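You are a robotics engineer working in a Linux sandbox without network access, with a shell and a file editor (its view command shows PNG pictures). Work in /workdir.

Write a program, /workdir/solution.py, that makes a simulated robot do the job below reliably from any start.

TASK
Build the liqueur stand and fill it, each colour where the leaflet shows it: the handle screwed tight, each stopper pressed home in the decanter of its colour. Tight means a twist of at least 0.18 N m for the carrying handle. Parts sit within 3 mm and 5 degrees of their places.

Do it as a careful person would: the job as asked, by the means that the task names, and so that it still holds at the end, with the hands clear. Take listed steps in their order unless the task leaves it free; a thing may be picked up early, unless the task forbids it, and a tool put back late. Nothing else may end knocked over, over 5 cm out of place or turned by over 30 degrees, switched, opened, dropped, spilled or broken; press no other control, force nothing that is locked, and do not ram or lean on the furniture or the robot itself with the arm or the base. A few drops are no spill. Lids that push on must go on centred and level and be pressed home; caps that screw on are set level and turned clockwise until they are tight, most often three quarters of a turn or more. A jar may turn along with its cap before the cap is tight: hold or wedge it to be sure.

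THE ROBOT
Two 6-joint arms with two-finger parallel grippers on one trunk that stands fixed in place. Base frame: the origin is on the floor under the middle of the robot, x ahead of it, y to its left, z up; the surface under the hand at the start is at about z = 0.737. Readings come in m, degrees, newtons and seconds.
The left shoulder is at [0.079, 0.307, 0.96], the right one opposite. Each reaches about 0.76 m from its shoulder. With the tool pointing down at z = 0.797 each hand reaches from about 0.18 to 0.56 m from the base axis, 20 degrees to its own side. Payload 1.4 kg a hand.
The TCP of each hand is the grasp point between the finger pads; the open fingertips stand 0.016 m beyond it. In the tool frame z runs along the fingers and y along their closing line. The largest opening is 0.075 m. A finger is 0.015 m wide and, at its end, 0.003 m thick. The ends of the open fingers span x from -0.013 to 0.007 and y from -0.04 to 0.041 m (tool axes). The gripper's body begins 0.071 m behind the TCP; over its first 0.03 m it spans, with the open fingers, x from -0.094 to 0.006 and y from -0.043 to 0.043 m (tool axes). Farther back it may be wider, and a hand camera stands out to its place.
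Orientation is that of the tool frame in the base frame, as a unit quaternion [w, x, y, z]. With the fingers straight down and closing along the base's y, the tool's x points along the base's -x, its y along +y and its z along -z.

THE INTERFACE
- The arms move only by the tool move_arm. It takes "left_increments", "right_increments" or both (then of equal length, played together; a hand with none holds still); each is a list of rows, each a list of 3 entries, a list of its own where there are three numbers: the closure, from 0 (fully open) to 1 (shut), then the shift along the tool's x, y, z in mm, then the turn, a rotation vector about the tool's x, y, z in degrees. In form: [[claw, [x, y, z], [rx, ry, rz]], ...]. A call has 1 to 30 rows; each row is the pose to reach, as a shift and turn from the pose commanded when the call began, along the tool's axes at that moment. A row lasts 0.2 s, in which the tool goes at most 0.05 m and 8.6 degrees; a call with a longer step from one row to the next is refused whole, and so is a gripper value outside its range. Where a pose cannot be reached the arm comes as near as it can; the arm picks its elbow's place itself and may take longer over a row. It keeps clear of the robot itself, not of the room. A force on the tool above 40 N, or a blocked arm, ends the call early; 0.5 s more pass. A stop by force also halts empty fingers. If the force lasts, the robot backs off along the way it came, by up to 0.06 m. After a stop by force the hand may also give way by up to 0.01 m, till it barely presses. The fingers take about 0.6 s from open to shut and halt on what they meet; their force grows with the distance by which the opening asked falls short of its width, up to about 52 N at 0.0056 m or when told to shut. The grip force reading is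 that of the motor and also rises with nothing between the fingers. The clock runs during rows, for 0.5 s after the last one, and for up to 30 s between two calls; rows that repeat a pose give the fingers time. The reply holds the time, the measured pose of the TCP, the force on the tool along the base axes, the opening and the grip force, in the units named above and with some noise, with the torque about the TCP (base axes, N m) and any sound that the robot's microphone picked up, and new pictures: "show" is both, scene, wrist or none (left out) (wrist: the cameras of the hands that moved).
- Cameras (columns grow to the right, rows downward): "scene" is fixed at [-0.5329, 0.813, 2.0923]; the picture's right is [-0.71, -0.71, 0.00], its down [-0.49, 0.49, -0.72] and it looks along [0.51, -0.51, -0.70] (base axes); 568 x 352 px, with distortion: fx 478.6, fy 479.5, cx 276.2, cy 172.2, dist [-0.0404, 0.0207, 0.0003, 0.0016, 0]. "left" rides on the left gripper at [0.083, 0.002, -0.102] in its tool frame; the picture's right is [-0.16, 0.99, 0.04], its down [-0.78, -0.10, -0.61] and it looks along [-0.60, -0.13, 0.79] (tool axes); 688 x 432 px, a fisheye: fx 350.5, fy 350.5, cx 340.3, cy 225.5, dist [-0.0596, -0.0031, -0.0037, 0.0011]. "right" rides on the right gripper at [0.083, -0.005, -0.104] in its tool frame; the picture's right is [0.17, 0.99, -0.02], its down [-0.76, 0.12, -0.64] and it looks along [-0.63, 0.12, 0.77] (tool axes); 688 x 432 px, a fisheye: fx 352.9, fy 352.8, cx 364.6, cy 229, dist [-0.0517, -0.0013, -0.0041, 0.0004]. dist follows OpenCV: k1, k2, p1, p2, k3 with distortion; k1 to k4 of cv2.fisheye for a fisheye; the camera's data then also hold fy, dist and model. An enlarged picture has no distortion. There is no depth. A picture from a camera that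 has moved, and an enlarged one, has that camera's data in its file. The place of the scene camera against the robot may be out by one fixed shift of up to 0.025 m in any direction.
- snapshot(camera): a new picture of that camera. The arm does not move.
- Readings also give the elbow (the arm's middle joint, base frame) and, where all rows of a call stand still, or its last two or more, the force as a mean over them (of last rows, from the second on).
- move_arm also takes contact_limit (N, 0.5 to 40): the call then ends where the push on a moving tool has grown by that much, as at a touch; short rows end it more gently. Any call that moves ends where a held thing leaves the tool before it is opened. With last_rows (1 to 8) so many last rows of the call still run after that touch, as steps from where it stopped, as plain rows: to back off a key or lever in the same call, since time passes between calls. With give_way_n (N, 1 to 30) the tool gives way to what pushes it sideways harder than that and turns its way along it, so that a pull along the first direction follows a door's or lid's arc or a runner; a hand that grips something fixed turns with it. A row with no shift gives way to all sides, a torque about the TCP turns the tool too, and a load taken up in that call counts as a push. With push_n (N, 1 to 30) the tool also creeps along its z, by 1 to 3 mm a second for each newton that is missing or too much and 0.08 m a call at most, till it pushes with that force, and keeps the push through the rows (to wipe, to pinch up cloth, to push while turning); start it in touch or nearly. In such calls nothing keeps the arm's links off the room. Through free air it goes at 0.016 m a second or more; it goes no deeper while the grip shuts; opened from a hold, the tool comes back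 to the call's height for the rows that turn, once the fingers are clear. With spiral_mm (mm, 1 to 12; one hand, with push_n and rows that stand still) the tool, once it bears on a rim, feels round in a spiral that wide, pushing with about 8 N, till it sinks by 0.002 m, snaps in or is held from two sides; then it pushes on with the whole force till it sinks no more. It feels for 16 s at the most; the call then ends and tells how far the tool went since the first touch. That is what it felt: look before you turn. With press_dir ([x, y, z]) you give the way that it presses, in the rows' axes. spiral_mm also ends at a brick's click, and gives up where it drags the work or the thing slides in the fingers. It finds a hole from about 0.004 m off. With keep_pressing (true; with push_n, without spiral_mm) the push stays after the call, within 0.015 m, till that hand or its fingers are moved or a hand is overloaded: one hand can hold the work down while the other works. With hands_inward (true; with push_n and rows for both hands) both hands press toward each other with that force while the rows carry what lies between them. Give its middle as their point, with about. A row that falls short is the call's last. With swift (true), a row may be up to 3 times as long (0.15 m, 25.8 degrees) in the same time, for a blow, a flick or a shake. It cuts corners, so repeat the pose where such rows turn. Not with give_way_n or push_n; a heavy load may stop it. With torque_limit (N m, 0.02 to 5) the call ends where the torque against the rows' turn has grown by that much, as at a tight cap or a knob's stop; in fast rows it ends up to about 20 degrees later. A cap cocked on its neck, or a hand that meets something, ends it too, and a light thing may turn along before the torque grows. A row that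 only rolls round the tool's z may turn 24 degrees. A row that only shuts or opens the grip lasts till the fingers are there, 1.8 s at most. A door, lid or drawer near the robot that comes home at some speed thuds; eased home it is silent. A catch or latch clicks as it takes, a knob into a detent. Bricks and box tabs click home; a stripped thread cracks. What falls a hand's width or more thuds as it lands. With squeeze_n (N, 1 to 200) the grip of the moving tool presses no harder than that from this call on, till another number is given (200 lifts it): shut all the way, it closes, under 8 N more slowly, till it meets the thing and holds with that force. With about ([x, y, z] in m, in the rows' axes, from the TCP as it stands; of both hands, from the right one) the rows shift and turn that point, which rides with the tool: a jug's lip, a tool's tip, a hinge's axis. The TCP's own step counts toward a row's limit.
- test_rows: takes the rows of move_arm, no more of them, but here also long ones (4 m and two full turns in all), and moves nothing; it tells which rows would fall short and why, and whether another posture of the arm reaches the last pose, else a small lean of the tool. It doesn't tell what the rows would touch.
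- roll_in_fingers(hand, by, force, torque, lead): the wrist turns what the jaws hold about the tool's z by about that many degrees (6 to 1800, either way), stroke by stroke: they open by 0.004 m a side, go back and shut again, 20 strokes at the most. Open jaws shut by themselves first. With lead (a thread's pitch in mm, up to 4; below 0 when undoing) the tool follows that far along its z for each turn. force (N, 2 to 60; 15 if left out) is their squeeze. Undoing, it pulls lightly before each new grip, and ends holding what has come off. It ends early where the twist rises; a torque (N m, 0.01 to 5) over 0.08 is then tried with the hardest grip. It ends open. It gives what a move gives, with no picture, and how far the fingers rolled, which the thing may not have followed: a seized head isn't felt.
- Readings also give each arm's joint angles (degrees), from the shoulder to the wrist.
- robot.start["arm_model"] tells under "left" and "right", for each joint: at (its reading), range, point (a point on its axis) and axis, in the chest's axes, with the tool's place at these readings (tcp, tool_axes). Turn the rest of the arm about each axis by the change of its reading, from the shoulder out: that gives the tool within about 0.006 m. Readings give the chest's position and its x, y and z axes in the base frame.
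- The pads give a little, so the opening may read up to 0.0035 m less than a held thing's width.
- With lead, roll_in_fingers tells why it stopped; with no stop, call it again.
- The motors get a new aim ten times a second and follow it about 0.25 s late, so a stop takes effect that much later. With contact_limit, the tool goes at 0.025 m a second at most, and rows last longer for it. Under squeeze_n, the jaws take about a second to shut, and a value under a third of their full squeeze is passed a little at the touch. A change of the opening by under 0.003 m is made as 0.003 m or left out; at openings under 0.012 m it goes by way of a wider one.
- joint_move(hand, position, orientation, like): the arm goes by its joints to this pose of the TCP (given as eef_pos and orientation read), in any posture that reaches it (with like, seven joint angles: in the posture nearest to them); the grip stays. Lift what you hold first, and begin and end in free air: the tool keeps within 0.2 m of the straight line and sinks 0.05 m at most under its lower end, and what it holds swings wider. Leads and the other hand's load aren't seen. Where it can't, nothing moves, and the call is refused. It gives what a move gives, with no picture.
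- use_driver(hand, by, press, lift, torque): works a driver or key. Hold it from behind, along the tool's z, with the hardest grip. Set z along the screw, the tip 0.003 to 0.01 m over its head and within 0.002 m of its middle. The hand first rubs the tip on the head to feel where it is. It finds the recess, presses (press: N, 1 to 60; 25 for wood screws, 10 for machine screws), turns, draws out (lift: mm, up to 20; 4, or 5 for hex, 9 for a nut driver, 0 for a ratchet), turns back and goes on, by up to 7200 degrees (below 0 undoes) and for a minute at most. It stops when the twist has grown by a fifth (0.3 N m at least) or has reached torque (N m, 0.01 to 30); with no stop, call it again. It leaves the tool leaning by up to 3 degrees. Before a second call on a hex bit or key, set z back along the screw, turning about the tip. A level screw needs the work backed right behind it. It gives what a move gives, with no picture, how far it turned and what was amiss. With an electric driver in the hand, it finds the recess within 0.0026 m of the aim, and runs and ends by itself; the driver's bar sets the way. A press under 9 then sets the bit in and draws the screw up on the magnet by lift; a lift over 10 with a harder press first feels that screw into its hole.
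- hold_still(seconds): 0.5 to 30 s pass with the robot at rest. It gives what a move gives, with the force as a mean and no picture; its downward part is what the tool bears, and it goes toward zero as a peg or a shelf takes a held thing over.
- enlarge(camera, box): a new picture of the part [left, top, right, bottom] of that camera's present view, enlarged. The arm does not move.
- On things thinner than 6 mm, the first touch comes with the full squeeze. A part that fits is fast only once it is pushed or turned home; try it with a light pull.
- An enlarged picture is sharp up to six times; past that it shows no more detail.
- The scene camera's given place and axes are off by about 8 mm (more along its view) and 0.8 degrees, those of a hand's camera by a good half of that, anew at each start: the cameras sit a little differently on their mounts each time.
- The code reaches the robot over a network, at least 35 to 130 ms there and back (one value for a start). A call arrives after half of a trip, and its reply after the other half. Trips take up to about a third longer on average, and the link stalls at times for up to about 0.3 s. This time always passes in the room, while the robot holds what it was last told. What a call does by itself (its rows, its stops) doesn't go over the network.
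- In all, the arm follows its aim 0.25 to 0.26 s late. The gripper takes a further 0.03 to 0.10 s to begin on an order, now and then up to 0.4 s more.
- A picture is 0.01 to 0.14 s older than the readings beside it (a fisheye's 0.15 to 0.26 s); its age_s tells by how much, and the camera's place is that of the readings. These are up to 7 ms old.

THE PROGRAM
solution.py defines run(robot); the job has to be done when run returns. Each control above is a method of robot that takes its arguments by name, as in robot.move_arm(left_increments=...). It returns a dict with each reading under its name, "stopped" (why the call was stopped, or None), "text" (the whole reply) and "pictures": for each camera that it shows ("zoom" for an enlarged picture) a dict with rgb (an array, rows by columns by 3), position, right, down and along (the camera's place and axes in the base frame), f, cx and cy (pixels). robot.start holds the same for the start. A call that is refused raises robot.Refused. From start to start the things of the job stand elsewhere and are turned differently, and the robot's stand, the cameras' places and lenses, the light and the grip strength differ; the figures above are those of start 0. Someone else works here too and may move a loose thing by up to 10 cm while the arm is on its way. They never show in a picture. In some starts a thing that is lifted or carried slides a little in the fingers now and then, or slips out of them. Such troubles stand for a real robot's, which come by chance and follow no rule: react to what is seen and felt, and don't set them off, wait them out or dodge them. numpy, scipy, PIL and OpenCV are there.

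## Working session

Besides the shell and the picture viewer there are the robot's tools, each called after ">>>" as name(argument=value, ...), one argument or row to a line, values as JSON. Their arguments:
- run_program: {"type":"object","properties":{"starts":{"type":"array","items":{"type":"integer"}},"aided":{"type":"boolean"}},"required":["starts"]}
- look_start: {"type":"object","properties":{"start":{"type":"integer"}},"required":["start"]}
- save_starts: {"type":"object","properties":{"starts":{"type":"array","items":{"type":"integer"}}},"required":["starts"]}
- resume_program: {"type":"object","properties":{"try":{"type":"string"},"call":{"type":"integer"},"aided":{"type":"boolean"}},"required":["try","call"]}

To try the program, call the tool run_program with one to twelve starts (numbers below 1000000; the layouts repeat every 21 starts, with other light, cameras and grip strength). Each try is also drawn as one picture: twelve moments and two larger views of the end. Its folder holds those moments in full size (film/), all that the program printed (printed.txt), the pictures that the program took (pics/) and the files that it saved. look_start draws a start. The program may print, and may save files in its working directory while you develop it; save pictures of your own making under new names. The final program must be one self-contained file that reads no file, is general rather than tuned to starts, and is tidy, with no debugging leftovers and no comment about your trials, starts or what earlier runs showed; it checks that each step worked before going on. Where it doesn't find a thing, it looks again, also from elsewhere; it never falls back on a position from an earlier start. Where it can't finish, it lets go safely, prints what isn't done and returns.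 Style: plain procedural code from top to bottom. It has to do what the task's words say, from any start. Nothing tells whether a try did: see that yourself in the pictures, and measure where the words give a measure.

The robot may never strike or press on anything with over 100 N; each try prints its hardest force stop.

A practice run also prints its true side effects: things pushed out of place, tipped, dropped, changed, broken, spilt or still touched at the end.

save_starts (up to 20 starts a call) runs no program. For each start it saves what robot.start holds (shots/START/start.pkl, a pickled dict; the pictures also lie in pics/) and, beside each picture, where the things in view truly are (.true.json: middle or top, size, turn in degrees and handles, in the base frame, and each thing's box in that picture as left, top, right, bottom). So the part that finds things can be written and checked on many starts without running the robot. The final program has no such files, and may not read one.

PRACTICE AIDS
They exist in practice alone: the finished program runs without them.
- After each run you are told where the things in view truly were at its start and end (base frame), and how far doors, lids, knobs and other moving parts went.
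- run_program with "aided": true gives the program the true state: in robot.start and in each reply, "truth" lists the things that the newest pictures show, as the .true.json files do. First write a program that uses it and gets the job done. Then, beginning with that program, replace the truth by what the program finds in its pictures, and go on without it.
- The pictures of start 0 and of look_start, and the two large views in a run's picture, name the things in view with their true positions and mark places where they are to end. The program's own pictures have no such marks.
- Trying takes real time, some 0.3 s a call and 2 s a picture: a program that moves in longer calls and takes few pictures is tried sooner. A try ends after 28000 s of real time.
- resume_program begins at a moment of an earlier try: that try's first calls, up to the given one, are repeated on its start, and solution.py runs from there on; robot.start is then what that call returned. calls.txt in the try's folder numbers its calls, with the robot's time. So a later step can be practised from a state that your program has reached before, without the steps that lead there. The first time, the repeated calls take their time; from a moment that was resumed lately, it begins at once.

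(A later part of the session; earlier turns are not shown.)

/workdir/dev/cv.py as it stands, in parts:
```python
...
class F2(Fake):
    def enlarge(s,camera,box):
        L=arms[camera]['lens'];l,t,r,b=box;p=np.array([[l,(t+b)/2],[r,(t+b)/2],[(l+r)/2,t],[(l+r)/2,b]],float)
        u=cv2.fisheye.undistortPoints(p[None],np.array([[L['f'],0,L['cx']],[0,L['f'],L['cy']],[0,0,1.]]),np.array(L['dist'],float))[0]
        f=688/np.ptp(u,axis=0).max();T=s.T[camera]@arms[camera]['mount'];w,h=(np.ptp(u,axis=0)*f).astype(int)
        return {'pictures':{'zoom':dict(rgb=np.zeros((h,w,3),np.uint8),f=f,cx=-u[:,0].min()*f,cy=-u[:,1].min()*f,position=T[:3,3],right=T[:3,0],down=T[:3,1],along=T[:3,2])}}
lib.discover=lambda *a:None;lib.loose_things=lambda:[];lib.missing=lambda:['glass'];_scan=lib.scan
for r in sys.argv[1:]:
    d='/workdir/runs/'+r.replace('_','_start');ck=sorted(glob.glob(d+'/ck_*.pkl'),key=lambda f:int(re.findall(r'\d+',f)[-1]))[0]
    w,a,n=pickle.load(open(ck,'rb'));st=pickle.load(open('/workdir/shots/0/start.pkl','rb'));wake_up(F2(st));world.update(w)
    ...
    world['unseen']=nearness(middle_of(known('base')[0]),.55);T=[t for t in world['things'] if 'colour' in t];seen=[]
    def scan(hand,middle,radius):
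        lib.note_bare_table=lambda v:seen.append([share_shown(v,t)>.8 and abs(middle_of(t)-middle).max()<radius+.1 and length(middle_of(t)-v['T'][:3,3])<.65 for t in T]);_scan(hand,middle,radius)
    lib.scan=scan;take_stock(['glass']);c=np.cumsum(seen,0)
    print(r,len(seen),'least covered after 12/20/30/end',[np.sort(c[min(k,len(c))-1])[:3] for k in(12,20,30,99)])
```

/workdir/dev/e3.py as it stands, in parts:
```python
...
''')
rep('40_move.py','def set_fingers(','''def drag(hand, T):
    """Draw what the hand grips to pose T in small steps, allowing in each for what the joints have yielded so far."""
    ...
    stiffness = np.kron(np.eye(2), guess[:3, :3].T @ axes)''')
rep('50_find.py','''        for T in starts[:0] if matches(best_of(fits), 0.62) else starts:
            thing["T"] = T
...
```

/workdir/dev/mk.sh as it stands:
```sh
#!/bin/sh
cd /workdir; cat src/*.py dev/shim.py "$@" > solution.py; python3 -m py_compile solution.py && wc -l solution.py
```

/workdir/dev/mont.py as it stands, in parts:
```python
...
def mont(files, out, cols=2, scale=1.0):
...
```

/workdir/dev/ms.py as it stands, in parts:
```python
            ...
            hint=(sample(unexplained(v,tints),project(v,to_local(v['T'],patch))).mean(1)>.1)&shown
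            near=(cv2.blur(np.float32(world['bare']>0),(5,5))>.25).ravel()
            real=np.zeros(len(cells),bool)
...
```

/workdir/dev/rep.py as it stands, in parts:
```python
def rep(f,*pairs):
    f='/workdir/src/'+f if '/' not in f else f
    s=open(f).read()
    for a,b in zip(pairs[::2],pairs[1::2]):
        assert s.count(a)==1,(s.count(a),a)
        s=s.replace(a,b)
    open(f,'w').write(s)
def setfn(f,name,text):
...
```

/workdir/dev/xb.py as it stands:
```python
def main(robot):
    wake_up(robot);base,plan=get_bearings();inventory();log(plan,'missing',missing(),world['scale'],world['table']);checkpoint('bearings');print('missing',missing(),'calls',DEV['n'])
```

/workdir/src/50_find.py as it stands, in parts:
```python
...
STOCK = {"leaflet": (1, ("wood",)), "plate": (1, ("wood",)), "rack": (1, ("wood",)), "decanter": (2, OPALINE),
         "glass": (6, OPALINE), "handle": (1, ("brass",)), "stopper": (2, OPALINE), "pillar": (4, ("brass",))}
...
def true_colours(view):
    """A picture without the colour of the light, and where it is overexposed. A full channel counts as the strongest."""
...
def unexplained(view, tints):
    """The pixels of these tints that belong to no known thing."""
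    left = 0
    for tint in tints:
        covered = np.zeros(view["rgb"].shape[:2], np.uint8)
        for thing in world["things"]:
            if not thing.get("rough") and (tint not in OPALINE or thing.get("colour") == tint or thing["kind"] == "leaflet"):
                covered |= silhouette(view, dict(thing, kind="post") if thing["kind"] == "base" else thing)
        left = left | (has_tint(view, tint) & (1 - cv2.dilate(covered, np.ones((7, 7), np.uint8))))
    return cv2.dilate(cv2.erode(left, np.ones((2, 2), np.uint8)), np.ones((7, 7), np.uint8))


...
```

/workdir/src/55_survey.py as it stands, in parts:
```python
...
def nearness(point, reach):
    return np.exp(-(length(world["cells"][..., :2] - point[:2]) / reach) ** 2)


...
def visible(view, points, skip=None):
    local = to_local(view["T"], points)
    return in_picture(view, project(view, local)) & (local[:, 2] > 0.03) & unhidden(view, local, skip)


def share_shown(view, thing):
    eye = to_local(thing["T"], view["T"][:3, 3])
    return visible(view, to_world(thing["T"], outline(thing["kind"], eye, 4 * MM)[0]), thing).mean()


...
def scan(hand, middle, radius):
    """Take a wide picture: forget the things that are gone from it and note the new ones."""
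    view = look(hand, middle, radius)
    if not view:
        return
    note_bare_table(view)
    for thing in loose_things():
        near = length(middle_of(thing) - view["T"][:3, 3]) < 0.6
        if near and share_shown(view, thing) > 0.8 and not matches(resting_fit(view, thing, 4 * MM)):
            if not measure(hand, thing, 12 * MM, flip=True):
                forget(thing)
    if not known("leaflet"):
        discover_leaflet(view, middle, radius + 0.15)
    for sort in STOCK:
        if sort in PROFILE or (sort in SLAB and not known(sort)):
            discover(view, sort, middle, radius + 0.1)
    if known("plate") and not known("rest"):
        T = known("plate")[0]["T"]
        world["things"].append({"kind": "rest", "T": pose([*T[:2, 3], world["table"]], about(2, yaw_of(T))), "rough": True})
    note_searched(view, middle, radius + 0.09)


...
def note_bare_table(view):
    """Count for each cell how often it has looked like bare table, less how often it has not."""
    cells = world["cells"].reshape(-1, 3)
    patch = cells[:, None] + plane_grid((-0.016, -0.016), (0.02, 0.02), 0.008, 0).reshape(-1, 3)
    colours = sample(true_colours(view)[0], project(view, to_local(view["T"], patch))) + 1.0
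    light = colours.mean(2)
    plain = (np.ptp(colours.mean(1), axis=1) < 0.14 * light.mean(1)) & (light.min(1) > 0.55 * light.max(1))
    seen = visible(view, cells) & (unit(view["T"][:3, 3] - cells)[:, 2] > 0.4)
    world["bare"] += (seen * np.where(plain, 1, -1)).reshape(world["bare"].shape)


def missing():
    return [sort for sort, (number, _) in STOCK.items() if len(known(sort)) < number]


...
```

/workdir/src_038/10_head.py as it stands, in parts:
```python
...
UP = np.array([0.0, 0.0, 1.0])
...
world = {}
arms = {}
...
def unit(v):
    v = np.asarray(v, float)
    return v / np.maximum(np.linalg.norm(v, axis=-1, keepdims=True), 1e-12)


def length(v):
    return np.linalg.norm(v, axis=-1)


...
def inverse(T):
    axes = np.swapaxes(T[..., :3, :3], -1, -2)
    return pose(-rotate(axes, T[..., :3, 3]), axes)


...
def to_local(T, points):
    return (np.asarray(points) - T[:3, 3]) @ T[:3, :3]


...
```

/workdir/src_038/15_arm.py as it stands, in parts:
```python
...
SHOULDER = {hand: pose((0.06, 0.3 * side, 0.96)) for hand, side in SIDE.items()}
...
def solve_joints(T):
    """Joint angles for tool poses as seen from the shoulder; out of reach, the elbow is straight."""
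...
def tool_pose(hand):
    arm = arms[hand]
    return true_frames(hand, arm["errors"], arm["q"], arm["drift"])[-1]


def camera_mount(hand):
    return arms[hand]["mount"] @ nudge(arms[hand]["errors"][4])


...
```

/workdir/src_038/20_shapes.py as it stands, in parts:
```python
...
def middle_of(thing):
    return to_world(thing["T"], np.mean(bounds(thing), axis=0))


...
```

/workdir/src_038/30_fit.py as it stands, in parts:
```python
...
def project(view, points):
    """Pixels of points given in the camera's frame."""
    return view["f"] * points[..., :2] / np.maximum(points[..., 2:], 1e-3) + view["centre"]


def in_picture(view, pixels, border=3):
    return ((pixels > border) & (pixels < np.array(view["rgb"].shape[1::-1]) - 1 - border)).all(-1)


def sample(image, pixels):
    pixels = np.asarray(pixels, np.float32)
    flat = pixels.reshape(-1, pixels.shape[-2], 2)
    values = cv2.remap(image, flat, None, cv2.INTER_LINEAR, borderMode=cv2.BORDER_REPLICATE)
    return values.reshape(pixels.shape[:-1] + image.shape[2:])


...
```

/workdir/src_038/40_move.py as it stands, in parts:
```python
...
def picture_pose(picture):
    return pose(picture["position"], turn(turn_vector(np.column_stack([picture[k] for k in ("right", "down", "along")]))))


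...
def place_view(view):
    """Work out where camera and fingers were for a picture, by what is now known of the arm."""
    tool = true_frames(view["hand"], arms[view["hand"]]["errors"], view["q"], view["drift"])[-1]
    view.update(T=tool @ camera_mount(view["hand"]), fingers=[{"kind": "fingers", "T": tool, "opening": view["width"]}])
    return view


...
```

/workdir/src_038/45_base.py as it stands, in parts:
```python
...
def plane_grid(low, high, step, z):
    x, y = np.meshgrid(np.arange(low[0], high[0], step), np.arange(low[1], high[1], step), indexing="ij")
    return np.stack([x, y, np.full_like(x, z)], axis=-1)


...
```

```bash
cd /workdir/dev; cat rep.py; sed -n 1,26p ../src/30_fit.py; grep -n "def go_and_see" -A25 ../src/*.py; grep -n "take_stock\|unseen" ../src/*.py
```

```text
def rep(f,*pairs):
    f='/workdir/src/'+f if '/' not in f else f
    s=open(f).read()
    for a,b in zip(pairs[::2],pairs[1::2]):
        assert s.count(a)==1,(s.count(a),a)
        s=s.replace(a,b)
    open(f,'w').write(s)
def setfn(f,name,text):
    import re
    f='/workdir/src/'+f if '/' not in f else f
    s=open(f).read()
    m=re.search(r'^def '+name+r'\(.*?(?=^\S|\Z)',s,re.S|re.M) if False else None
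    i=s.index('\ndef '+name+'(')+1
    m=re.search(r'\n\n\n(?=\S|\Z)',s[i:])
    j=i+m.end() if m else len(s)
    open(f,'w').write(s[:i]+(text.strip('\n')+'\n\n\n' if text.strip() else '')+s[j:])
# ---------------------------------------------------------------- fitting shapes to pictures

def project(view, points):
    """Pixels of points given in the camera's frame."""
    return view["f"] * points[..., :2] / np.maximum(points[..., 2:], 1e-3) + view["centre"]


def in_picture(view, pixels, border=3):
    return ((pixels > border) & (pixels < np.array(view["rgb"].shape[1::-1]) - 1 - border)).all(-1)


def sample(image, pixels):
    pixels = np.asarray(pixels, np.float32)
    flat = pixels.reshape(-1, pixels.shape[-2], 2)
    values = cv2.remap(image, flat, None, cv2.INTER_LINEAR, borderMode=cv2.BORDER_REPLICATE)
    return values.reshape(pixels.shape[:-1] + image.shape[2:])


def contrast(view, blur):
    """Brightness and two colour differences, weighted so that a change of colour counts most."""
    if blur not in view["cache"]:
        mix = np.array([[0.2, 0.2, 0.2], [1.0, -1.0, 0.0], [0.5, 0.5, -1.0]], np.float32)
        view["cache"][blur] = cv2.GaussianBlur(cv2.transform(view["rgb"].astype(np.float32), mix), (0, 0), blur)
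    return view["cache"][blur]


../src/45_base.py:57:def go_and_see(hand, point, radius, distance, side=UP, unlike=()):
../src/45_base.py-58-    """Bring the camera to about that distance from a point: on that side of it, but not on those in unlike."""
../src/45_base.py-59-    park(OTHER[hand])
../src/45_base.py-60-    postures, eyes = viewpoints(hand, point, radius)
../src/45_base.py-61-    sight = unit(eyes - point)
../src/45_base.py-62-    cost = (0.5 * effort(postures - arms[hand]["q"]) + 2 * np.abs(np.log(length(eyes - point) / distance))
../src/45_base.py-63-            - 1.5 * sight @ side + sum(np.exp(-(length(sight - old) / 0.5) ** 2) for old in unlike))
../src/45_base.py-64-    return any(travel(hand, q) for q in postures[np.argsort(cost)[:3]])
../src/45_base.py-65-
../src/45_base.py-66-
../src/45_base.py-67-def find_base():
../src/45_base.py-68-    for hand, y in [("left", 0.1), ("right", -0.12), ("left", 0.35), ("right", 0.05), ("left", -0.05), ("right", -0.35)] * 2:
../src/45_base.py-69-        point = np.array([0.55, y, world["table"]])
../src/45_base.py-70-        if go_and_see(hand, point, 0.2, 0.5):
../src/45_base.py-71-            found = spot_base(look(hand, point, 0.32))
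../src/45_base.py-72-            if found:
../src/45_base.py-73-                return {"kind": "base", "T": pose(found["T"][:3, 3], about(2, yaw_of(found["T"])))}, hand
../src/45_base.py-74-    return None, None
../src/45_base.py-75-
../src/45_base.py-76-
../src/45_base.py-77-def sight_fingers(hand):
../src/45_base.py-78-    """Find where the open fingers are as seen from their camera; keep the clearest result."""
../src/45_base.py-79-    arm = arms[hand]
../src/45_base.py-80-    view = look(hand, to_world(tool_pose(hand), [(0, -0.05, 0), (0, 0.05, 0)]))
../src/45_base.py-81-    found = fit(view, view["fingers"][0], (0.2, 0.2, 0.2, 6, 6, 6), 0.012, (20, 12, 7, 4, 2, 2))
../src/45_base.py-82-    if found and found["match"] > arm.get("finger match", 0.5):
../src/55_survey.py:22:    world["unseen"] += 3 * nearness(middle_of(thing), 0.12) + 0.3 * nearness(middle_of(thing), 0.35)
../src/55_survey.py:143:    world["unseen"] *= np.select([shown, framed], [0.25, 0.55], 1).reshape(world["unseen"].shape)
../src/55_survey.py:167:def take_stock(needed):
../src/55_survey.py:170:        promise = cv2.GaussianBlur(world["unseen"], (0, 0), 3, borderType=cv2.BORDER_CONSTANT)
../src/55_survey.py:178:        world["unseen"] *= 1 - 0.5 * nearness(point, 0.15)
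../src/75_plan.py:241:        take_stock([])
../src/75_plan.py:322:        take_stock([kind])
../src/90_run.py:18:    world.update(unseen=nearness(middle_of(base), 0.55), bare=np.zeros(world["cells"].shape[:2]))
../src/90_run.py:19:    if not take_stock(set(STOCK) - {"rack"}):
```

```bash
cd /workdir/dev; sed -n 225,333p ../src/75_plan.py
```

```text
        barring = in_the_way(base, between(base["T"], T, 1.1), others)
        if all(other["kind"] in GRIP_PLACES for other in barring):
            options.append((1.2 + 0.2 * len(barring) + 0.1 * abs(angle), T))
    best = (working_cost(base, base["T"]), base["T"])
    for bother, T in sorted(options, key=lambda option: option[0]):
        cost = bother + working_cost(base, T) if bother + 1.8 < best[0] else np.inf
        if cost < best[0]:
            best = (cost, T)
    return best[1]


def fetch_early(base, goal):
    """Bring forward what is in the base's way, and what the stand will hide from the hands once it is built up."""
    stand = [{"kind": "stand", "T": goal, "box": sized([(-x, -y, 0), (x, y, z)])}
             for x, y, z in ((122, 87, 23), (115, 81, 56), (73, 71, 79), (81, 26, 95), (67, 16, 175))]
    for _ in range(8):
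        take_stock([])
        fixed, moves = obstacles(base, *[t for t in loose_things() if sort_of(t) != "rack"]), []
        for thing in known("glass") + known("decanter") + known("stopper") + known("handle"):
            later = cost_among(fixed + stand[:2 if thing["kind"] == "handle" else 5], thing)
            if (later > 3.5 and later > min(cost_among(fixed + [base], thing) + 1.3, 4)) or in_the_way(base, goal, [thing]):
                moves.append(unless_too_hard(move_away(thing, goal[:3, 3]), [thing]))
        if np.isinf(cheapest(moves)["cost"]) or not hands_are_free():
            break
        carry_out(cheapest(moves))


def sliding_grip(part, change):
    """The best grip on the base's post or on the plate for sliding the stand by a change of pose."""
    kind = "post" if part["kind"] == "base" else "plate"
    grips, ways = plain_grips(kind), list(itertools.product(SIDE, spins_of(kind)))
    cost = grips["cost"]
    for step in (change, inverse(change)):
        move_stand(step)
        cost = cost + [rate_tools(hand, part["T"] @ spin @ grips["T"], grips["opening"], part, part["T"], HOVER) for hand, spin in ways]
    way, i = np.unravel_index(cost.argmin(), cost.shape)
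    return dict(some_grips(grips, i), cost=cost[way, i], hand=ways[way][0], thing=part, tool=part["T"] @ ways[way][1] @ grips["T"][i])


def slide_stand(part, goal):
    """Slide the stand over the table by the base or the plate, if the way is clear, until it is seen at its goal.

    The hand turns farther by the slack of fingers and pins. A plate that this has raised from its pillars counts as loose again.
    """
    base, slack = known("base")[0], 2.5 * DEG
    for _ in range(3):
        left = as_nudge(inverse(base["T"]) @ goal)
        if not part["mounted"] or (length(left[3:]) < 0.012 and (part is base or abs(left[2]) < 3 * DEG)):
            break
        end = pose(goal[:3, 3], base["T"][:3, :3]) if part is base else goal @ pose(axes=about(2, slack * np.sign(left[2])))
        blocked = in_the_way(base, end if part is base else goal, [thing for thing in obstacles() if not thing.get("mounted")])
        move = NO_MOVE if blocked else sliding_grip(part, end @ inverse(base["T"]))
        if np.isfinite(move["cost"]) and grasp(move):
            hand, before = move["hand"], tool_pose(move["hand"])
            drag(hand, shifted(end, UP * (base["T"] - end)[2, 3]) @ inverse(base["T"]) @ before)
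            move_stand(tool_pose(hand) @ inverse(before))
            set_fingers(hand, move["opening"], 2)
            rise(hand)
            find_stand_again(hand)
            part["mounted"] = part is base or sits_in(hand, part, part["place"])
            slack = np.clip(0.8 * wrap(yaw_of(end) - yaw_of(base["T"])) * np.sign(left[2]), 0, 8 * DEG)


def make_handy(part):
    """Slide the stand to where it is easy to work on; that place is chosen anew if someone has moved it."""
    base = known("base")[0]
    if length(base["T"][:3, 3] - base.get("left at", 0)) > 0.02:
        base["goal"] = handy_pose(base)
        fetch_early(base, base["goal"])
    slide_stand(part, base["goal"])
    base["left at"] = base["T"][:3, 3]


def easiest_order(kind, places):
    """An order in which to fill places so that those filled early bar the later ones least."""
    grips = plain_grips(kind)
    things, order = [{"kind": kind, "T": pose_of(place), "place": place} for place in places], []
    while things:
        costs = [cost_among(obstacles() + things, thing, grips) + 3 * thing["T"][0, 3] for thing in things]
        order.insert(0, things.pop(np.argmin(costs))["place"])
    return order


def next_move(things, place, holes):
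    """The move that gets one of the things nearer to a place; what is in the way there goes first."""
    shaft = placed_balls(shifted(pose_of(place), np.outer([0, 0.02, 0.04], UP)), thing_balls(things[0]["kind"]))
    for other in loose_things():
        if other["kind"] in PROFILE and clearance(shaft, [other]).min() < 2 * MM:
            if not any(other is thing for thing in things):
                return move_away(other, middle_of(other))
            things = [other]
    return unless_too_hard(plan_move(things, place, holes), things)


def bring(kind, place, holes=()):
    """Get a thing of that kind and of the place's colour into it, trying again as need be. Returns it, or None."""
    for _ in range(12):
        take_stock([kind])
        things = [t for t in loose_things() if t["kind"] == kind and place["colour"] in (None, t["colour"])]
        move = next_move(things, place, list(holes)) if things and hands_are_free() else NO_MOVE
        if np.isinf(move["cost"]):
            return None
        if carry_out(move) and move["to"] is place:
            thing = move["thing"]
            thing.update(mounted=True, place=place, T=carried(kind, thing["T"], pose_of(place)) @ thing["T"])
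            return thing
    return None
```

```bash
cd /workdir/dev; python3 - <<'EOF'
from rep import *
setfn('40_move.py','look','''
def lens_pixels(hand, points, widest=1.0):
    """Where points lie in the whole picture of a hand's fisheye; none lies farther off its axis than the widest angle."""
    lens, local = arms[hand]["lens"], to_local(tool_pose(hand) @ camera_mount(hand), points)
    angle = np.minimum(np.arctan2(length(local[:, :2]), local[:, 2]), widest)
    radius = lens["f"] * angle * np.polyval([*lens["dist"][::-1], 1], angle ** 2)
    return unit(local[:, :2]) * radius[:, None] + [lens["cx"], lens["cy"]]


def look(hand, points, margin=0.01, widest=1.0):
    """An enlarged picture of the surroundings of some points, or None if they are out of view."""
    arm = arms[hand]
    around = np.reshape(points, (-1, 1, 3)) + margin * np.vstack([np.eye(3), -np.eye(3)])
    pixels = lens_pixels(hand, around.reshape(-1, 3), widest)
    middle, half = (pixels.max(0) + pixels.min(0)) / 2, np.maximum(np.ptp(pixels, axis=0) / 2, 55)
    box = np.clip([middle - half, middle + half], 0, arm["lens"]["rgb"].shape[1::-1]).astype(int)
    if np.ptp(box, axis=0).min() < 30:
        return None
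    picture = world["robot"].enlarge(camera=hand, box=box.ravel().tolist())["pictures"]["zoom"]
    q = solve_joints(inverse(SHOULDER[hand]) @ picture_pose(picture) @ inverse(arm["mount"]))
    return place_view({"rgb": picture["rgb"], "f": picture["f"], "centre": np.array([picture["cx"], picture["cy"]]),
                       "hand": hand, "q": q, "drift": arm["drift"], "width": arm["width"], "cache": {}})
''')
setfn('55_survey.py','note_searched','''
def cell_patches(view, height):
    """For each cell of the table, the pixels of a patch of points at that height over it."""
    patch = plane_grid((-0.016, -0.016), (0.02, 0.02), 0.008, height).reshape(-1, 3)
    return project(view, to_local(view["T"], world["cells"].reshape(-1, 1, 3) + patch))


def table_cells():
    """The cells round which much bare table has been seen."""
    return cv2.blur(np.float32(world["bare"] > 0), (5, 5)) > 0.25


def note_searched(view, middle, radius):
    """Lower the promise of the cells in a picture; less so where they are hidden or show a missing thing's tint."""
    cells, hand = world["cells"].reshape(-1, 3), view["hand"]
    sight = view["T"][:3, 3] - cells
    framed = (in_picture(arms[hand]["lens"], lens_pixels(hand, cells + UP * 0.02))
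              & in_picture(view, project(view, to_local(view["T"], cells)))
              & (length(sight) < 0.65) & (unit(sight)[:, 2] > 0.45) & (np.abs(cells - middle).max(1) < radius))
    shown = framed & visible(view, cells) & visible(view, cells + UP * 0.06)
    tinted = unexplained(view, {tint for sort in missing() for tint in STOCK[sort][1]})
    hinted = shown & table_cells().ravel() & (sample(tinted, cell_patches(view, 0.015)).mean(1) > 0.1)
    world["unseen"] *= np.select([hinted, shown, framed], [0.8, 0.08, 0.6], 1).reshape(world["unseen"].shape)
''')
rep('55_survey.py','''    patch = cells[:, None] + plane_grid((-0.016, -0.016), (0.02, 0.02), 0.008, 0).reshape(-1, 3)
    colours = sample(true_colours(view)[0], project(view, to_local(view["T"], patch))) + 1.0
''','''    colours = sample(true_colours(view)[0], cell_patches(view, 0)) + 1.0
''','''        world["unseen"] *= 1 - 0.5 * nearness(point, 0.15)
''','''        world["unseen"] = world["unseen"] * (1 - 0.65 * nearness(point, 0.15)) + 0.002 * table_cells()
''')
rep('50_find.py','''    left = 0
    for tint in tints:
        covered = np.zeros(view["rgb"].shape[:2], np.uint8)
''','''    left = np.zeros(view["rgb"].shape[:2], np.uint8)
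    for tint in tints:
        covered = np.zeros_like(left)
''')
s=open('cv.py').read()
s=s.replace("share_shown(v,t)>.8 and","share_shown(v,t)>.8 and in_picture(arms[hand]['lens'],lens_pixels(hand,middle_of(t)[None]),-15)[0] and")
open('cv.py','w').write(s)
EOF
cat lib.py | head -20; timeout 550 python3 cv.py 044_444 044_458 038_343 038_360 037_337 037_353
```

```text
import glob, pickle, time, sys, json
for _f in sorted(glob.glob('/workdir/src/*.py')): exec(compile(open(_f).read(),_f,'exec'))
from mont import mont
np.set_printoptions(precision=3,suppress=True,linewidth=200)
if 'TIP' not in globals(): TIP=.016
def draw(view,things,im=None,col=(0,255,0),spacing=7):
    if im is None: im=view['rgb'][...,::-1].copy()
    for t in things:
        if t['T'] is None or t.get('rough'): continue
        X=inverse(view['T'])@t['T'];P,D=seen_outline(view,t,X,spacing)
        for u in project(view,to_world(X,P)): cv2.circle(im,(int(round(u[0]*8)),int(round(u[1]*8))),7,col,-1,cv2.LINE_AA,3)
    return im
044_444 60 least covered after 12/20/30/end [array([0, 0, 0]), array([0, 1, 1]), array([1, 1, 1]), array([1, 2, 4])]
044_458 60 least covered after 12/20/30/end [array([1, 1, 1]), array([1, 1, 1]), array([1, 2, 2]), array([2, 2, 5])]
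038_343 60 least covered after 12/20/30/end [array([0, 1, 1]), array([0, 1, 1]), array([0, 1, 2]), array([1, 2, 4])]
038_360 60 least covered after 12/20/30/end [array([0, 0, 0]), array([0, 1, 1]), array([1, 2, 2]), array([1, 3, 4])]
037_337 60 least covered after 12/20/30/end [array([0, 0, 0]), array([0, 0, 0]), array([0, 1, 1]), array([0, 1, 2])]
037_353 60 least covered after 12/20/30/end [array([1, 1, 1]), array([1, 1, 1]), array([1, 2, 2]), array([3, 4, 4])]
```

```bash
cd /workdir/dev; python3 - <<'EOF'
s=open('cv.py').read()
s=s.replace("    def scan(hand,middle,radius):\n","    pts=[]\n    def scan(hand,middle,radius):\n        pts.append((middle,(tool_pose(hand)@camera_mount(hand))[:3,3]))\n")
s+='''    im=cv2.resize(np.uint8(np.dstack([table_cells()*90]*3)+40),None,fx=9,fy=9,interpolation=0);P=lambda p:(int((p[1]+.865)*300),int((p[0]-.185)*300))
    for i,(p,e) in enumerate(pts): cv2.putText(im,str(i),P(p+np.random.normal(size=3)*.008),0,.33,(0,255,255) if i<12 else (255,200,0),1)
    for t,k in zip(T,c[-1]): cv2.putText(im,t['kind'][:2]+str(k),P(middle_of(t)),0,.36,(0,0,255) if k<3 else (0,255,0),1)
    IM.append(im)
mont(IM,'/workdir/v/a.png',2,1.0)
'''
s=s.replace("for r in sys.argv","IM=[]\nfor r in sys.argv")
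open('cv.py','w').write(s)
EOF
timeout 550 python3 cv.py 044_444 038_343 038_360 037_337
```

```text
044_444 60 least covered after 12/20/30/end [array([0, 0, 0]), array([0, 1, 1]), array([1, 1, 1]), array([1, 2, 4])]
038_343 60 least covered after 12/20/30/end [array([0, 1, 1]), array([0, 1, 1]), array([0, 1, 2]), array([1, 2, 4])]
038_360 60 least covered after 12/20/30/end [array([0, 0, 0]), array([0, 1, 1]), array([1, 2, 2]), array([1, 3, 4])]
037_337 60 least covered after 12/20/30/end [array([0, 0, 0]), array([0, 0, 0]), array([0, 1, 1]), array([0, 1, 2])]
```

View /workdir/v/a.png

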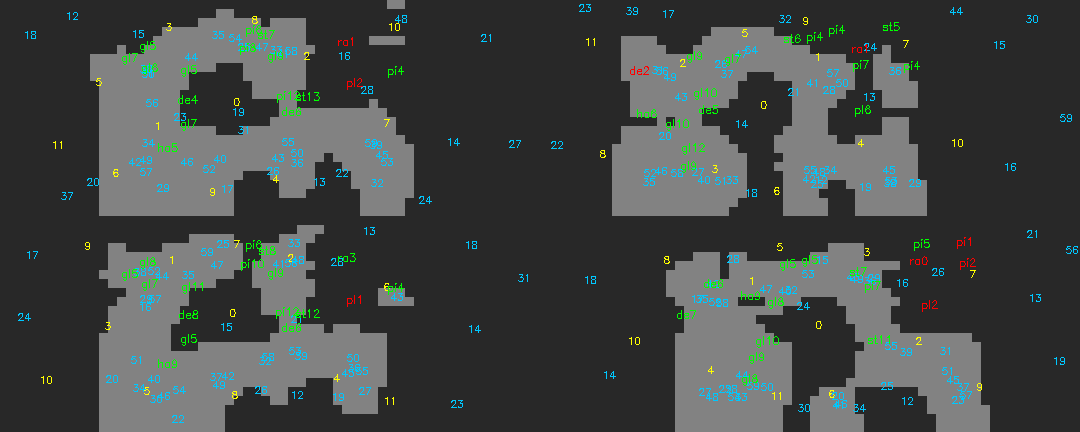

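```bash
cd /workdir/dev; python3 - <<'EOF'
from rep import *
setfn('55_survey.py','table_cells','')
rep('55_survey.py','''        world["unseen"] = world["unseen"] * (1 - 0.65 * nearness(point, 0.15)) + 0.002 * table_cells()
''','''        # Things may be overlooked or moved, so the promise of the places within easy reach slowly grows again.
        world["unseen"] = world["unseen"] * (1 - 0.6 * nearness(point, 0.15)) + 0.008 * nearness((0.35, 0), 0.5)
''','''    hinted = shown & table_cells().ravel() & (sample(tinted, cell_patches(view, 0.015)).mean(1) > 0.1)
''','''    on_table = cv2.blur(np.float32(world["bare"] > 0), (5, 5)).ravel() > 0.25
    hinted = shown & on_table & (sample(tinted, cell_patches(view, 0.015)).mean(1) > 0.1)
''')
s=open('cv.py').read()
s=s.replace("table_cells()","(world['bare']>0)")
open('cv.py','w').write(s)
EOF
timeout 550 python3 cv.py 044_444 038_343 038_360 037_337
```

```text
044_444 60 least covered after 12/20/30/end [array([0, 0, 1]), array([0, 1, 1]), array([2, 2, 2]), array([5, 6, 6])]
038_343 60 least covered after 12/20/30/end [array([1, 1, 1]), array([1, 1, 2]), array([1, 1, 2]), array([1, 3, 4])]
038_360 60 least covered after 12/20/30/end [array([0, 0, 1]), array([1, 1, 2]), array([2, 2, 2]), array([3, 5, 6])]
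037_337 60 least covered after 12/20/30/end [array([0, 0, 1]), array([1, 1, 1]), array([1, 2, 2]), array([3, 3, 3])]
```

View /workdir/v/a.png

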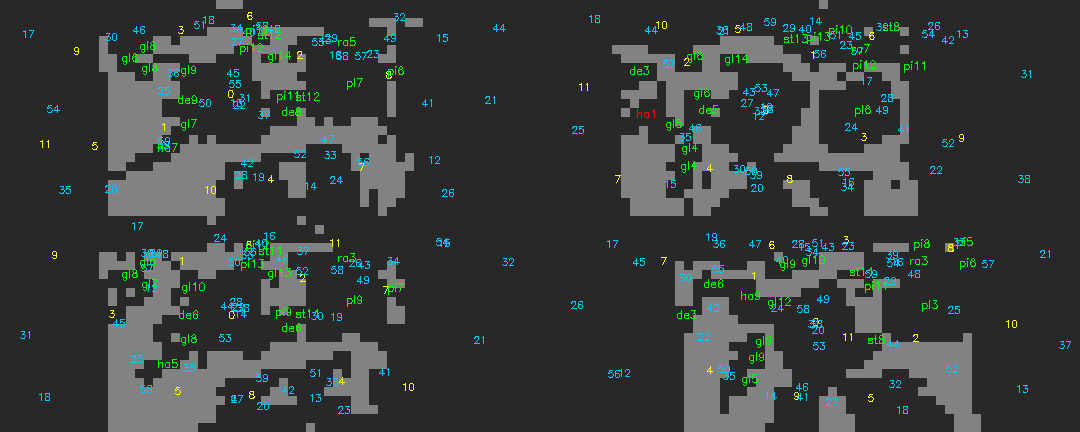

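```bash
cd /workdir/dev; sed -i 's/0.008 \* nearness((0.35, 0), 0.5)/0.008 * nearness((0.35, 0), 0.6)/' ../src/55_survey.py; ./mk.sh dev/xb.py; cat br.sh
```

```text
2585 solution.py
#!/bin/sh
for r in "$@"; do echo -n "$r: "; ./sum.sh $r | awk '/MOVE/{printf "%s %s%.1f%s | ",$1,substr($3,1,3),$4,($6=="table"?">":"");next} /find_stand|make_room/{next} {printf "**%s | ",substr($0,1,4) substr($0,length($0)>45?length($0)-30:5)}'; echo; done
```

>>> run_program(
  starts=[444,458,337,460],
)

```text
start 444: the program ran to its end; ended at 167 s after 95 calls; force stops 0; side effects: none; picture: runs/045_start444/film.png
truly, at the start (base frame, m): liqueur stand base middle [0.505, -0.109, 0.782], turned -170.0 degrees; brass pillar middle [0.345, -0.062, 0.772], turned -50.0 degrees; brass pillar middle [0.282, -0.044, 0.772], turned -75.0 degrees; brass pillar middle [0.418, 0.431, 0.772], turned 99.0 degrees; brass pillar middle [0.504, 0.058, 0.772], turned 46.0 degrees; gallery plate middle [0.459, 0.294, 0.775], turned -86.0 degrees; opaline glass middle [0.597, -0.257, 0.776], turned 20.0 degrees; opaline glass middle [0.343, -0.396, 0.776], turned -3.0 degrees; opaline glass middle [0.383, -0.455, 0.776], turned -102.0 degrees; opaline glass middle [0.371, 0.031, 0.776], turned 3.0 degrees; opaline glass middle [0.415, -0.389, 0.776], turned 30.0 degrees; opaline glass middle [0.422, -0.256, 0.776], turned -105.0 degrees; opaline decanter middle [0.556, 0.079, 0.807], turned 95.0 degrees; opaline decanter middle [0.518, -0.267, 0.807], turned 83.0 degrees; carrying handle middle [0.679, -0.333, 0.764], turned -62.0 degrees; stopper middle [0.509, 0.125, 0.761], turned -50.0 degrees
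truly, at the end (base frame, m): liqueur stand base middle [0.505, -0.109, 0.782], turned -170.0 degrees; brass pillar middle [0.345, -0.062, 0.772], turned -50.0 degrees; brass pillar middle [0.282, -0.044, 0.772], turned -75.0 degrees; brass pillar middle [0.418, 0.431, 0.772], turned 99.0 degrees; brass pillar middle [0.504, 0.058, 0.772], turned 46.0 degrees; gallery plate middle [0.459, 0.294, 0.775], turned -86.0 degrees; opaline glass middle [0.597, -0.257, 0.776], turned 20.0 degrees; opaline glass middle [0.343, -0.396, 0.776], turned -3.0 degrees; opaline glass middle [0.383, -0.455, 0.776], turned -102.0 degrees; opaline glass middle [0.371, 0.031, 0.776], turned 3.0 degrees; opaline glass middle [0.415, -0.389, 0.776], turned 30.0 degrees; opaline glass middle [0.422, -0.256, 0.776], turned -105.0 degrees; opaline decanter middle [0.556, 0.079, 0.807], turned 95.0 degrees; opaline decanter middle [0.518, -0.267, 0.807], turned 83.0 degrees; carrying handle middle [0.679, -0.333, 0.764], turned -62.0 degrees; stopper middle [0.509, 0.125, 0.761], turned -50.0 degrees
missing [] calls 95

start 458: the program ran to its end; ended at 220 s after 111 calls; force stops 0; side effects: none; picture: runs/045_start458/film.png
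truly, at the start (base frame, m): liqueur stand base middle [0.639, 0.03, 0.764], turned -97.0 degrees; brass pillar middle [0.453, 0.327, 0.756], turned 146.0 degrees; brass pillar middle [0.462, 0.134, 0.756], turned 107.0 degrees; brass pillar middle [0.531, 0.141, 0.756], turned -17.0 degrees; brass pillar middle [0.485, 0.01, 0.756], turned 177.0 degrees; gallery plate middle [0.693, 0.285, 0.756], turned -107.0 degrees; opaline glass middle [0.447, 0.087, 0.759], turned 73.0 degrees; opaline glass middle [0.458, -0.088, 0.759], turned -107.0 degrees; opaline glass middle [0.403, -0.183, 0.759], turned -59.0 degrees; opaline glass middle [0.481, -0.037, 0.759], turned -77.0 degrees; opaline glass middle [0.666, -0.247, 0.759], turned 53.0 degrees; opaline glass middle [0.565, -0.156, 0.759], turned 82.0 degrees; opaline decanter middle [0.747, -0.408, 0.788], turned -9.0 degrees; opaline decanter middle [0.672, -0.16, 0.788], turned 133.0 degrees; carrying handle middle [0.535, -0.365, 0.748], turned -35.0 degrees; stopper middle [0.469, 0.39, 0.744], turned -119.0 degrees
truly, at the end (base frame, m): liqueur stand base middle [0.639, 0.03, 0.764], turned -97.0 degrees; brass pillar middle [0.453, 0.327, 0.756], turned 146.0 degrees; brass pillar middle [0.462, 0.134, 0.756], turned 107.0 degrees; brass pillar middle [0.531, 0.141, 0.756], turned -17.0 degrees; gallery plate middle [0.693, 0.285, 0.756], turned -107.0 degrees; opaline glass middle [0.447, 0.087, 0.759], turned 73.0 degrees; opaline glass middle [0.458, -0.088, 0.759], turned -107.0 degrees; opaline glass middle [0.403, -0.183, 0.759], turned -59.0 degrees; opaline glass middle [0.481, -0.037, 0.759], turned -77.0 degrees; opaline glass middle [0.666, -0.247, 0.759], turned 53.0 degrees; opaline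 glass middle [0.565, -0.156, 0.759], turned 82.0 degrees; opaline decanter middle [0.747, -0.408, 0.788], turned -9.0 degrees; opaline decanter middle [0.672, -0.16, 0.788], turned 133.0 degrees; carrying handle middle [0.535, -0.365, 0.748], turned -35.0 degrees; stopper middle [0.469, 0.39, 0.744], turned -119.0 degrees; stopper middle [0.559, 0.254, 0.745], turned -98.0 degrees
missing [] calls 111

start 337: the program ran to its end; ended at 163 s after 92 calls; force stops 0; side effects: none; picture: runs/045_start337/film.png
truly, at the start (base frame, m): liqueur stand base middle [0.58, 0.045, 0.775], turned -156.0 degrees; brass pillar middle [0.291, 0.52, 0.765], turned -98.0 degrees; brass pillar middle [0.435, 0.209, 0.765], turned 135.0 degrees; brass pillar middle [0.361, 0.528, 0.765], turned -132.0 degrees; brass pillar middle [0.297, 0.376, 0.765], turned 109.0 degrees; gallery plate middle [0.501, 0.4, 0.766], turned 98.0 degrees; opaline glass middle [0.74, -0.205, 0.769], turned 62.0 degrees; opaline glass middle [0.358, -0.072, 0.769], turned -96.0 degrees; opaline glass middle [0.616, -0.157, 0.769], turned 21.0 degrees; opaline glass middle [0.347, 0.002, 0.769], turned 127.0 degrees; opaline glass middle [0.486, -0.115, 0.769], turned 144.0 degrees; opaline glass middle [0.668, -0.181, 0.769], turned -76.0 degrees; opaline decanter middle [0.424, -0.324, 0.801], turned 152.0 degrees; opaline decanter middle [0.525, -0.416, 0.801], turned 17.0 degrees; carrying handle middle [0.466, -0.204, 0.757], turned -156.0 degrees; stopper middle [0.388, 0.16, 0.753], turned -70.0 degrees
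truly, at the end (base frame, m): liqueur stand base middle [0.58, 0.045, 0.775], turned -156.0 degrees; brass pillar middle [0.291, 0.52, 0.765], turned -98.0 degrees; brass pillar middle [0.435, 0.209, 0.765], turned 135.0 degrees; brass pillar middle [0.361, 0.528, 0.765], turned -132.0 degrees; brass pillar middle [0.297, 0.376, 0.765], turned 109.0 degrees; gallery plate middle [0.501, 0.4, 0.766], turned 98.0 degrees; opaline glass middle [0.74, -0.205, 0.769], turned 62.0 degrees; opaline glass middle [0.358, -0.072, 0.769], turned -96.0 degrees; opaline glass middle [0.616, -0.157, 0.769], turned 21.0 degrees; opaline glass middle [0.347, 0.002, 0.769], turned 127.0 degrees; opaline glass middle [0.486, -0.115, 0.769], turned 144.0 degrees; opaline glass middle [0.668, -0.181, 0.769], turned -76.0 degrees; opaline decanter middle [0.424, -0.324, 0.801], turned 152.0 degrees; opaline decanter middle [0.525, -0.416, 0.801], turned 17.0 degrees; carrying handle middle [0.466, -0.204, 0.757], turned -156.0 degrees; stopper middle [0.388, 0.16, 0.753], turned -70.0 degrees
missing [] calls 92

start 460: the program ran to its end; ended at 293 s after 150 calls; force stops 0; side effects: none; picture: runs/045_start460/film.png
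truly, at the start (base frame, m): liqueur stand base middle [0.553, -0.093, 0.778], turned -8.0 degrees; brass pillar middle [0.351, -0.016, 0.768], turned -63.0 degrees; brass pillar middle [0.411, 0.056, 0.752], turned -95.0 degrees; brass pillar middle [0.403, 0.336, 0.768], turned 172.0 degrees; brass pillar middle [0.405, 0.201, 0.768], turned 0.0 degrees; gallery plate middle [0.558, 0.16, 0.768], turned -66.0 degrees; opaline glass middle [0.728, -0.414, 0.773], turned 80.0 degrees; opaline glass middle [0.643, -0.432, 0.773], turned -72.0 degrees; opaline glass middle [0.538, -0.254, 0.773], turned -57.0 degrees; opaline glass middle [0.499, -0.408, 0.773], turned 21.0 degrees; opaline glass middle [0.389, -0.186, 0.773], turned -160.0 degrees; opaline glass middle [0.542, -0.517, 0.773], turned -88.0 degrees; opaline decanter middle [0.681, -0.282, 0.805], turned -100.0 degrees; opaline decanter middle [0.409, -0.315, 0.805], turned -34.0 degrees; carrying handle middle [0.566, -0.321, 0.76], turned 30.0 degrees; stopper middle [0.294, 0.19, 0.757], turned 12.0 degrees
truly, at the end (base frame, m): liqueur stand base middle [0.553, -0.093, 0.778], turned -8.0 degrees; brass pillar middle [0.351, -0.016, 0.768], turned -63.0 degrees; brass pillar middle [0.411, 0.056, 0.752], turned -95.0 degrees; brass pillar middle [0.403, 0.336, 0.768], turned 172.0 degrees; brass pillar middle [0.405, 0.201, 0.768], turned 0.0 degrees; gallery plate middle [0.558, 0.16, 0.768], turned -66.0 degrees; opaline glass middle [0.728, -0.414, 0.773], turned 80.0 degrees; opaline glass middle [0.643, -0.432, 0.773], turned -72.0 degrees; opaline glass middle [0.538, -0.254, 0.773], turned -57.0 degrees; opaline glass middle [0.499, -0.408, 0.773], turned 21.0 degrees; opaline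 glass middle [0.389, -0.186, 0.773], turned -160.0 degrees; opaline glass middle [0.542, -0.517, 0.773], turned -88.0 degrees; opaline decanter middle [0.681, -0.282, 0.805], turned -100.0 degrees; opaline decanter middle [0.409, -0.315, 0.805], turned -34.0 degrees; carrying handle middle [0.566, -0.321, 0.76], turned 30.0 degrees; stopper middle [0.294, 0.19, 0.757], turned 12.0 degrees
missing [] calls 150
```

```bash
cd /workdir; cat src/*.py > solution.py; python3 -m py_compile solution.py && wc -l solution.py; cp solution.py final_046.py; python3 -m pyflakes solution.py 2>&1 | head; ls runs | grep -o 'start[0-9]*' | sed 's/start//' | sort -n | uniq | tail -30 | tr '\n' ' '
```

```text
2492 solution.py
python3.13: No module named pyflakes
351 352 353 355 357 360 362 364 370 400 403 406 409 413 415 418 422 428 432 441 443 444 446 447 450 452 454 456 458 460 
```

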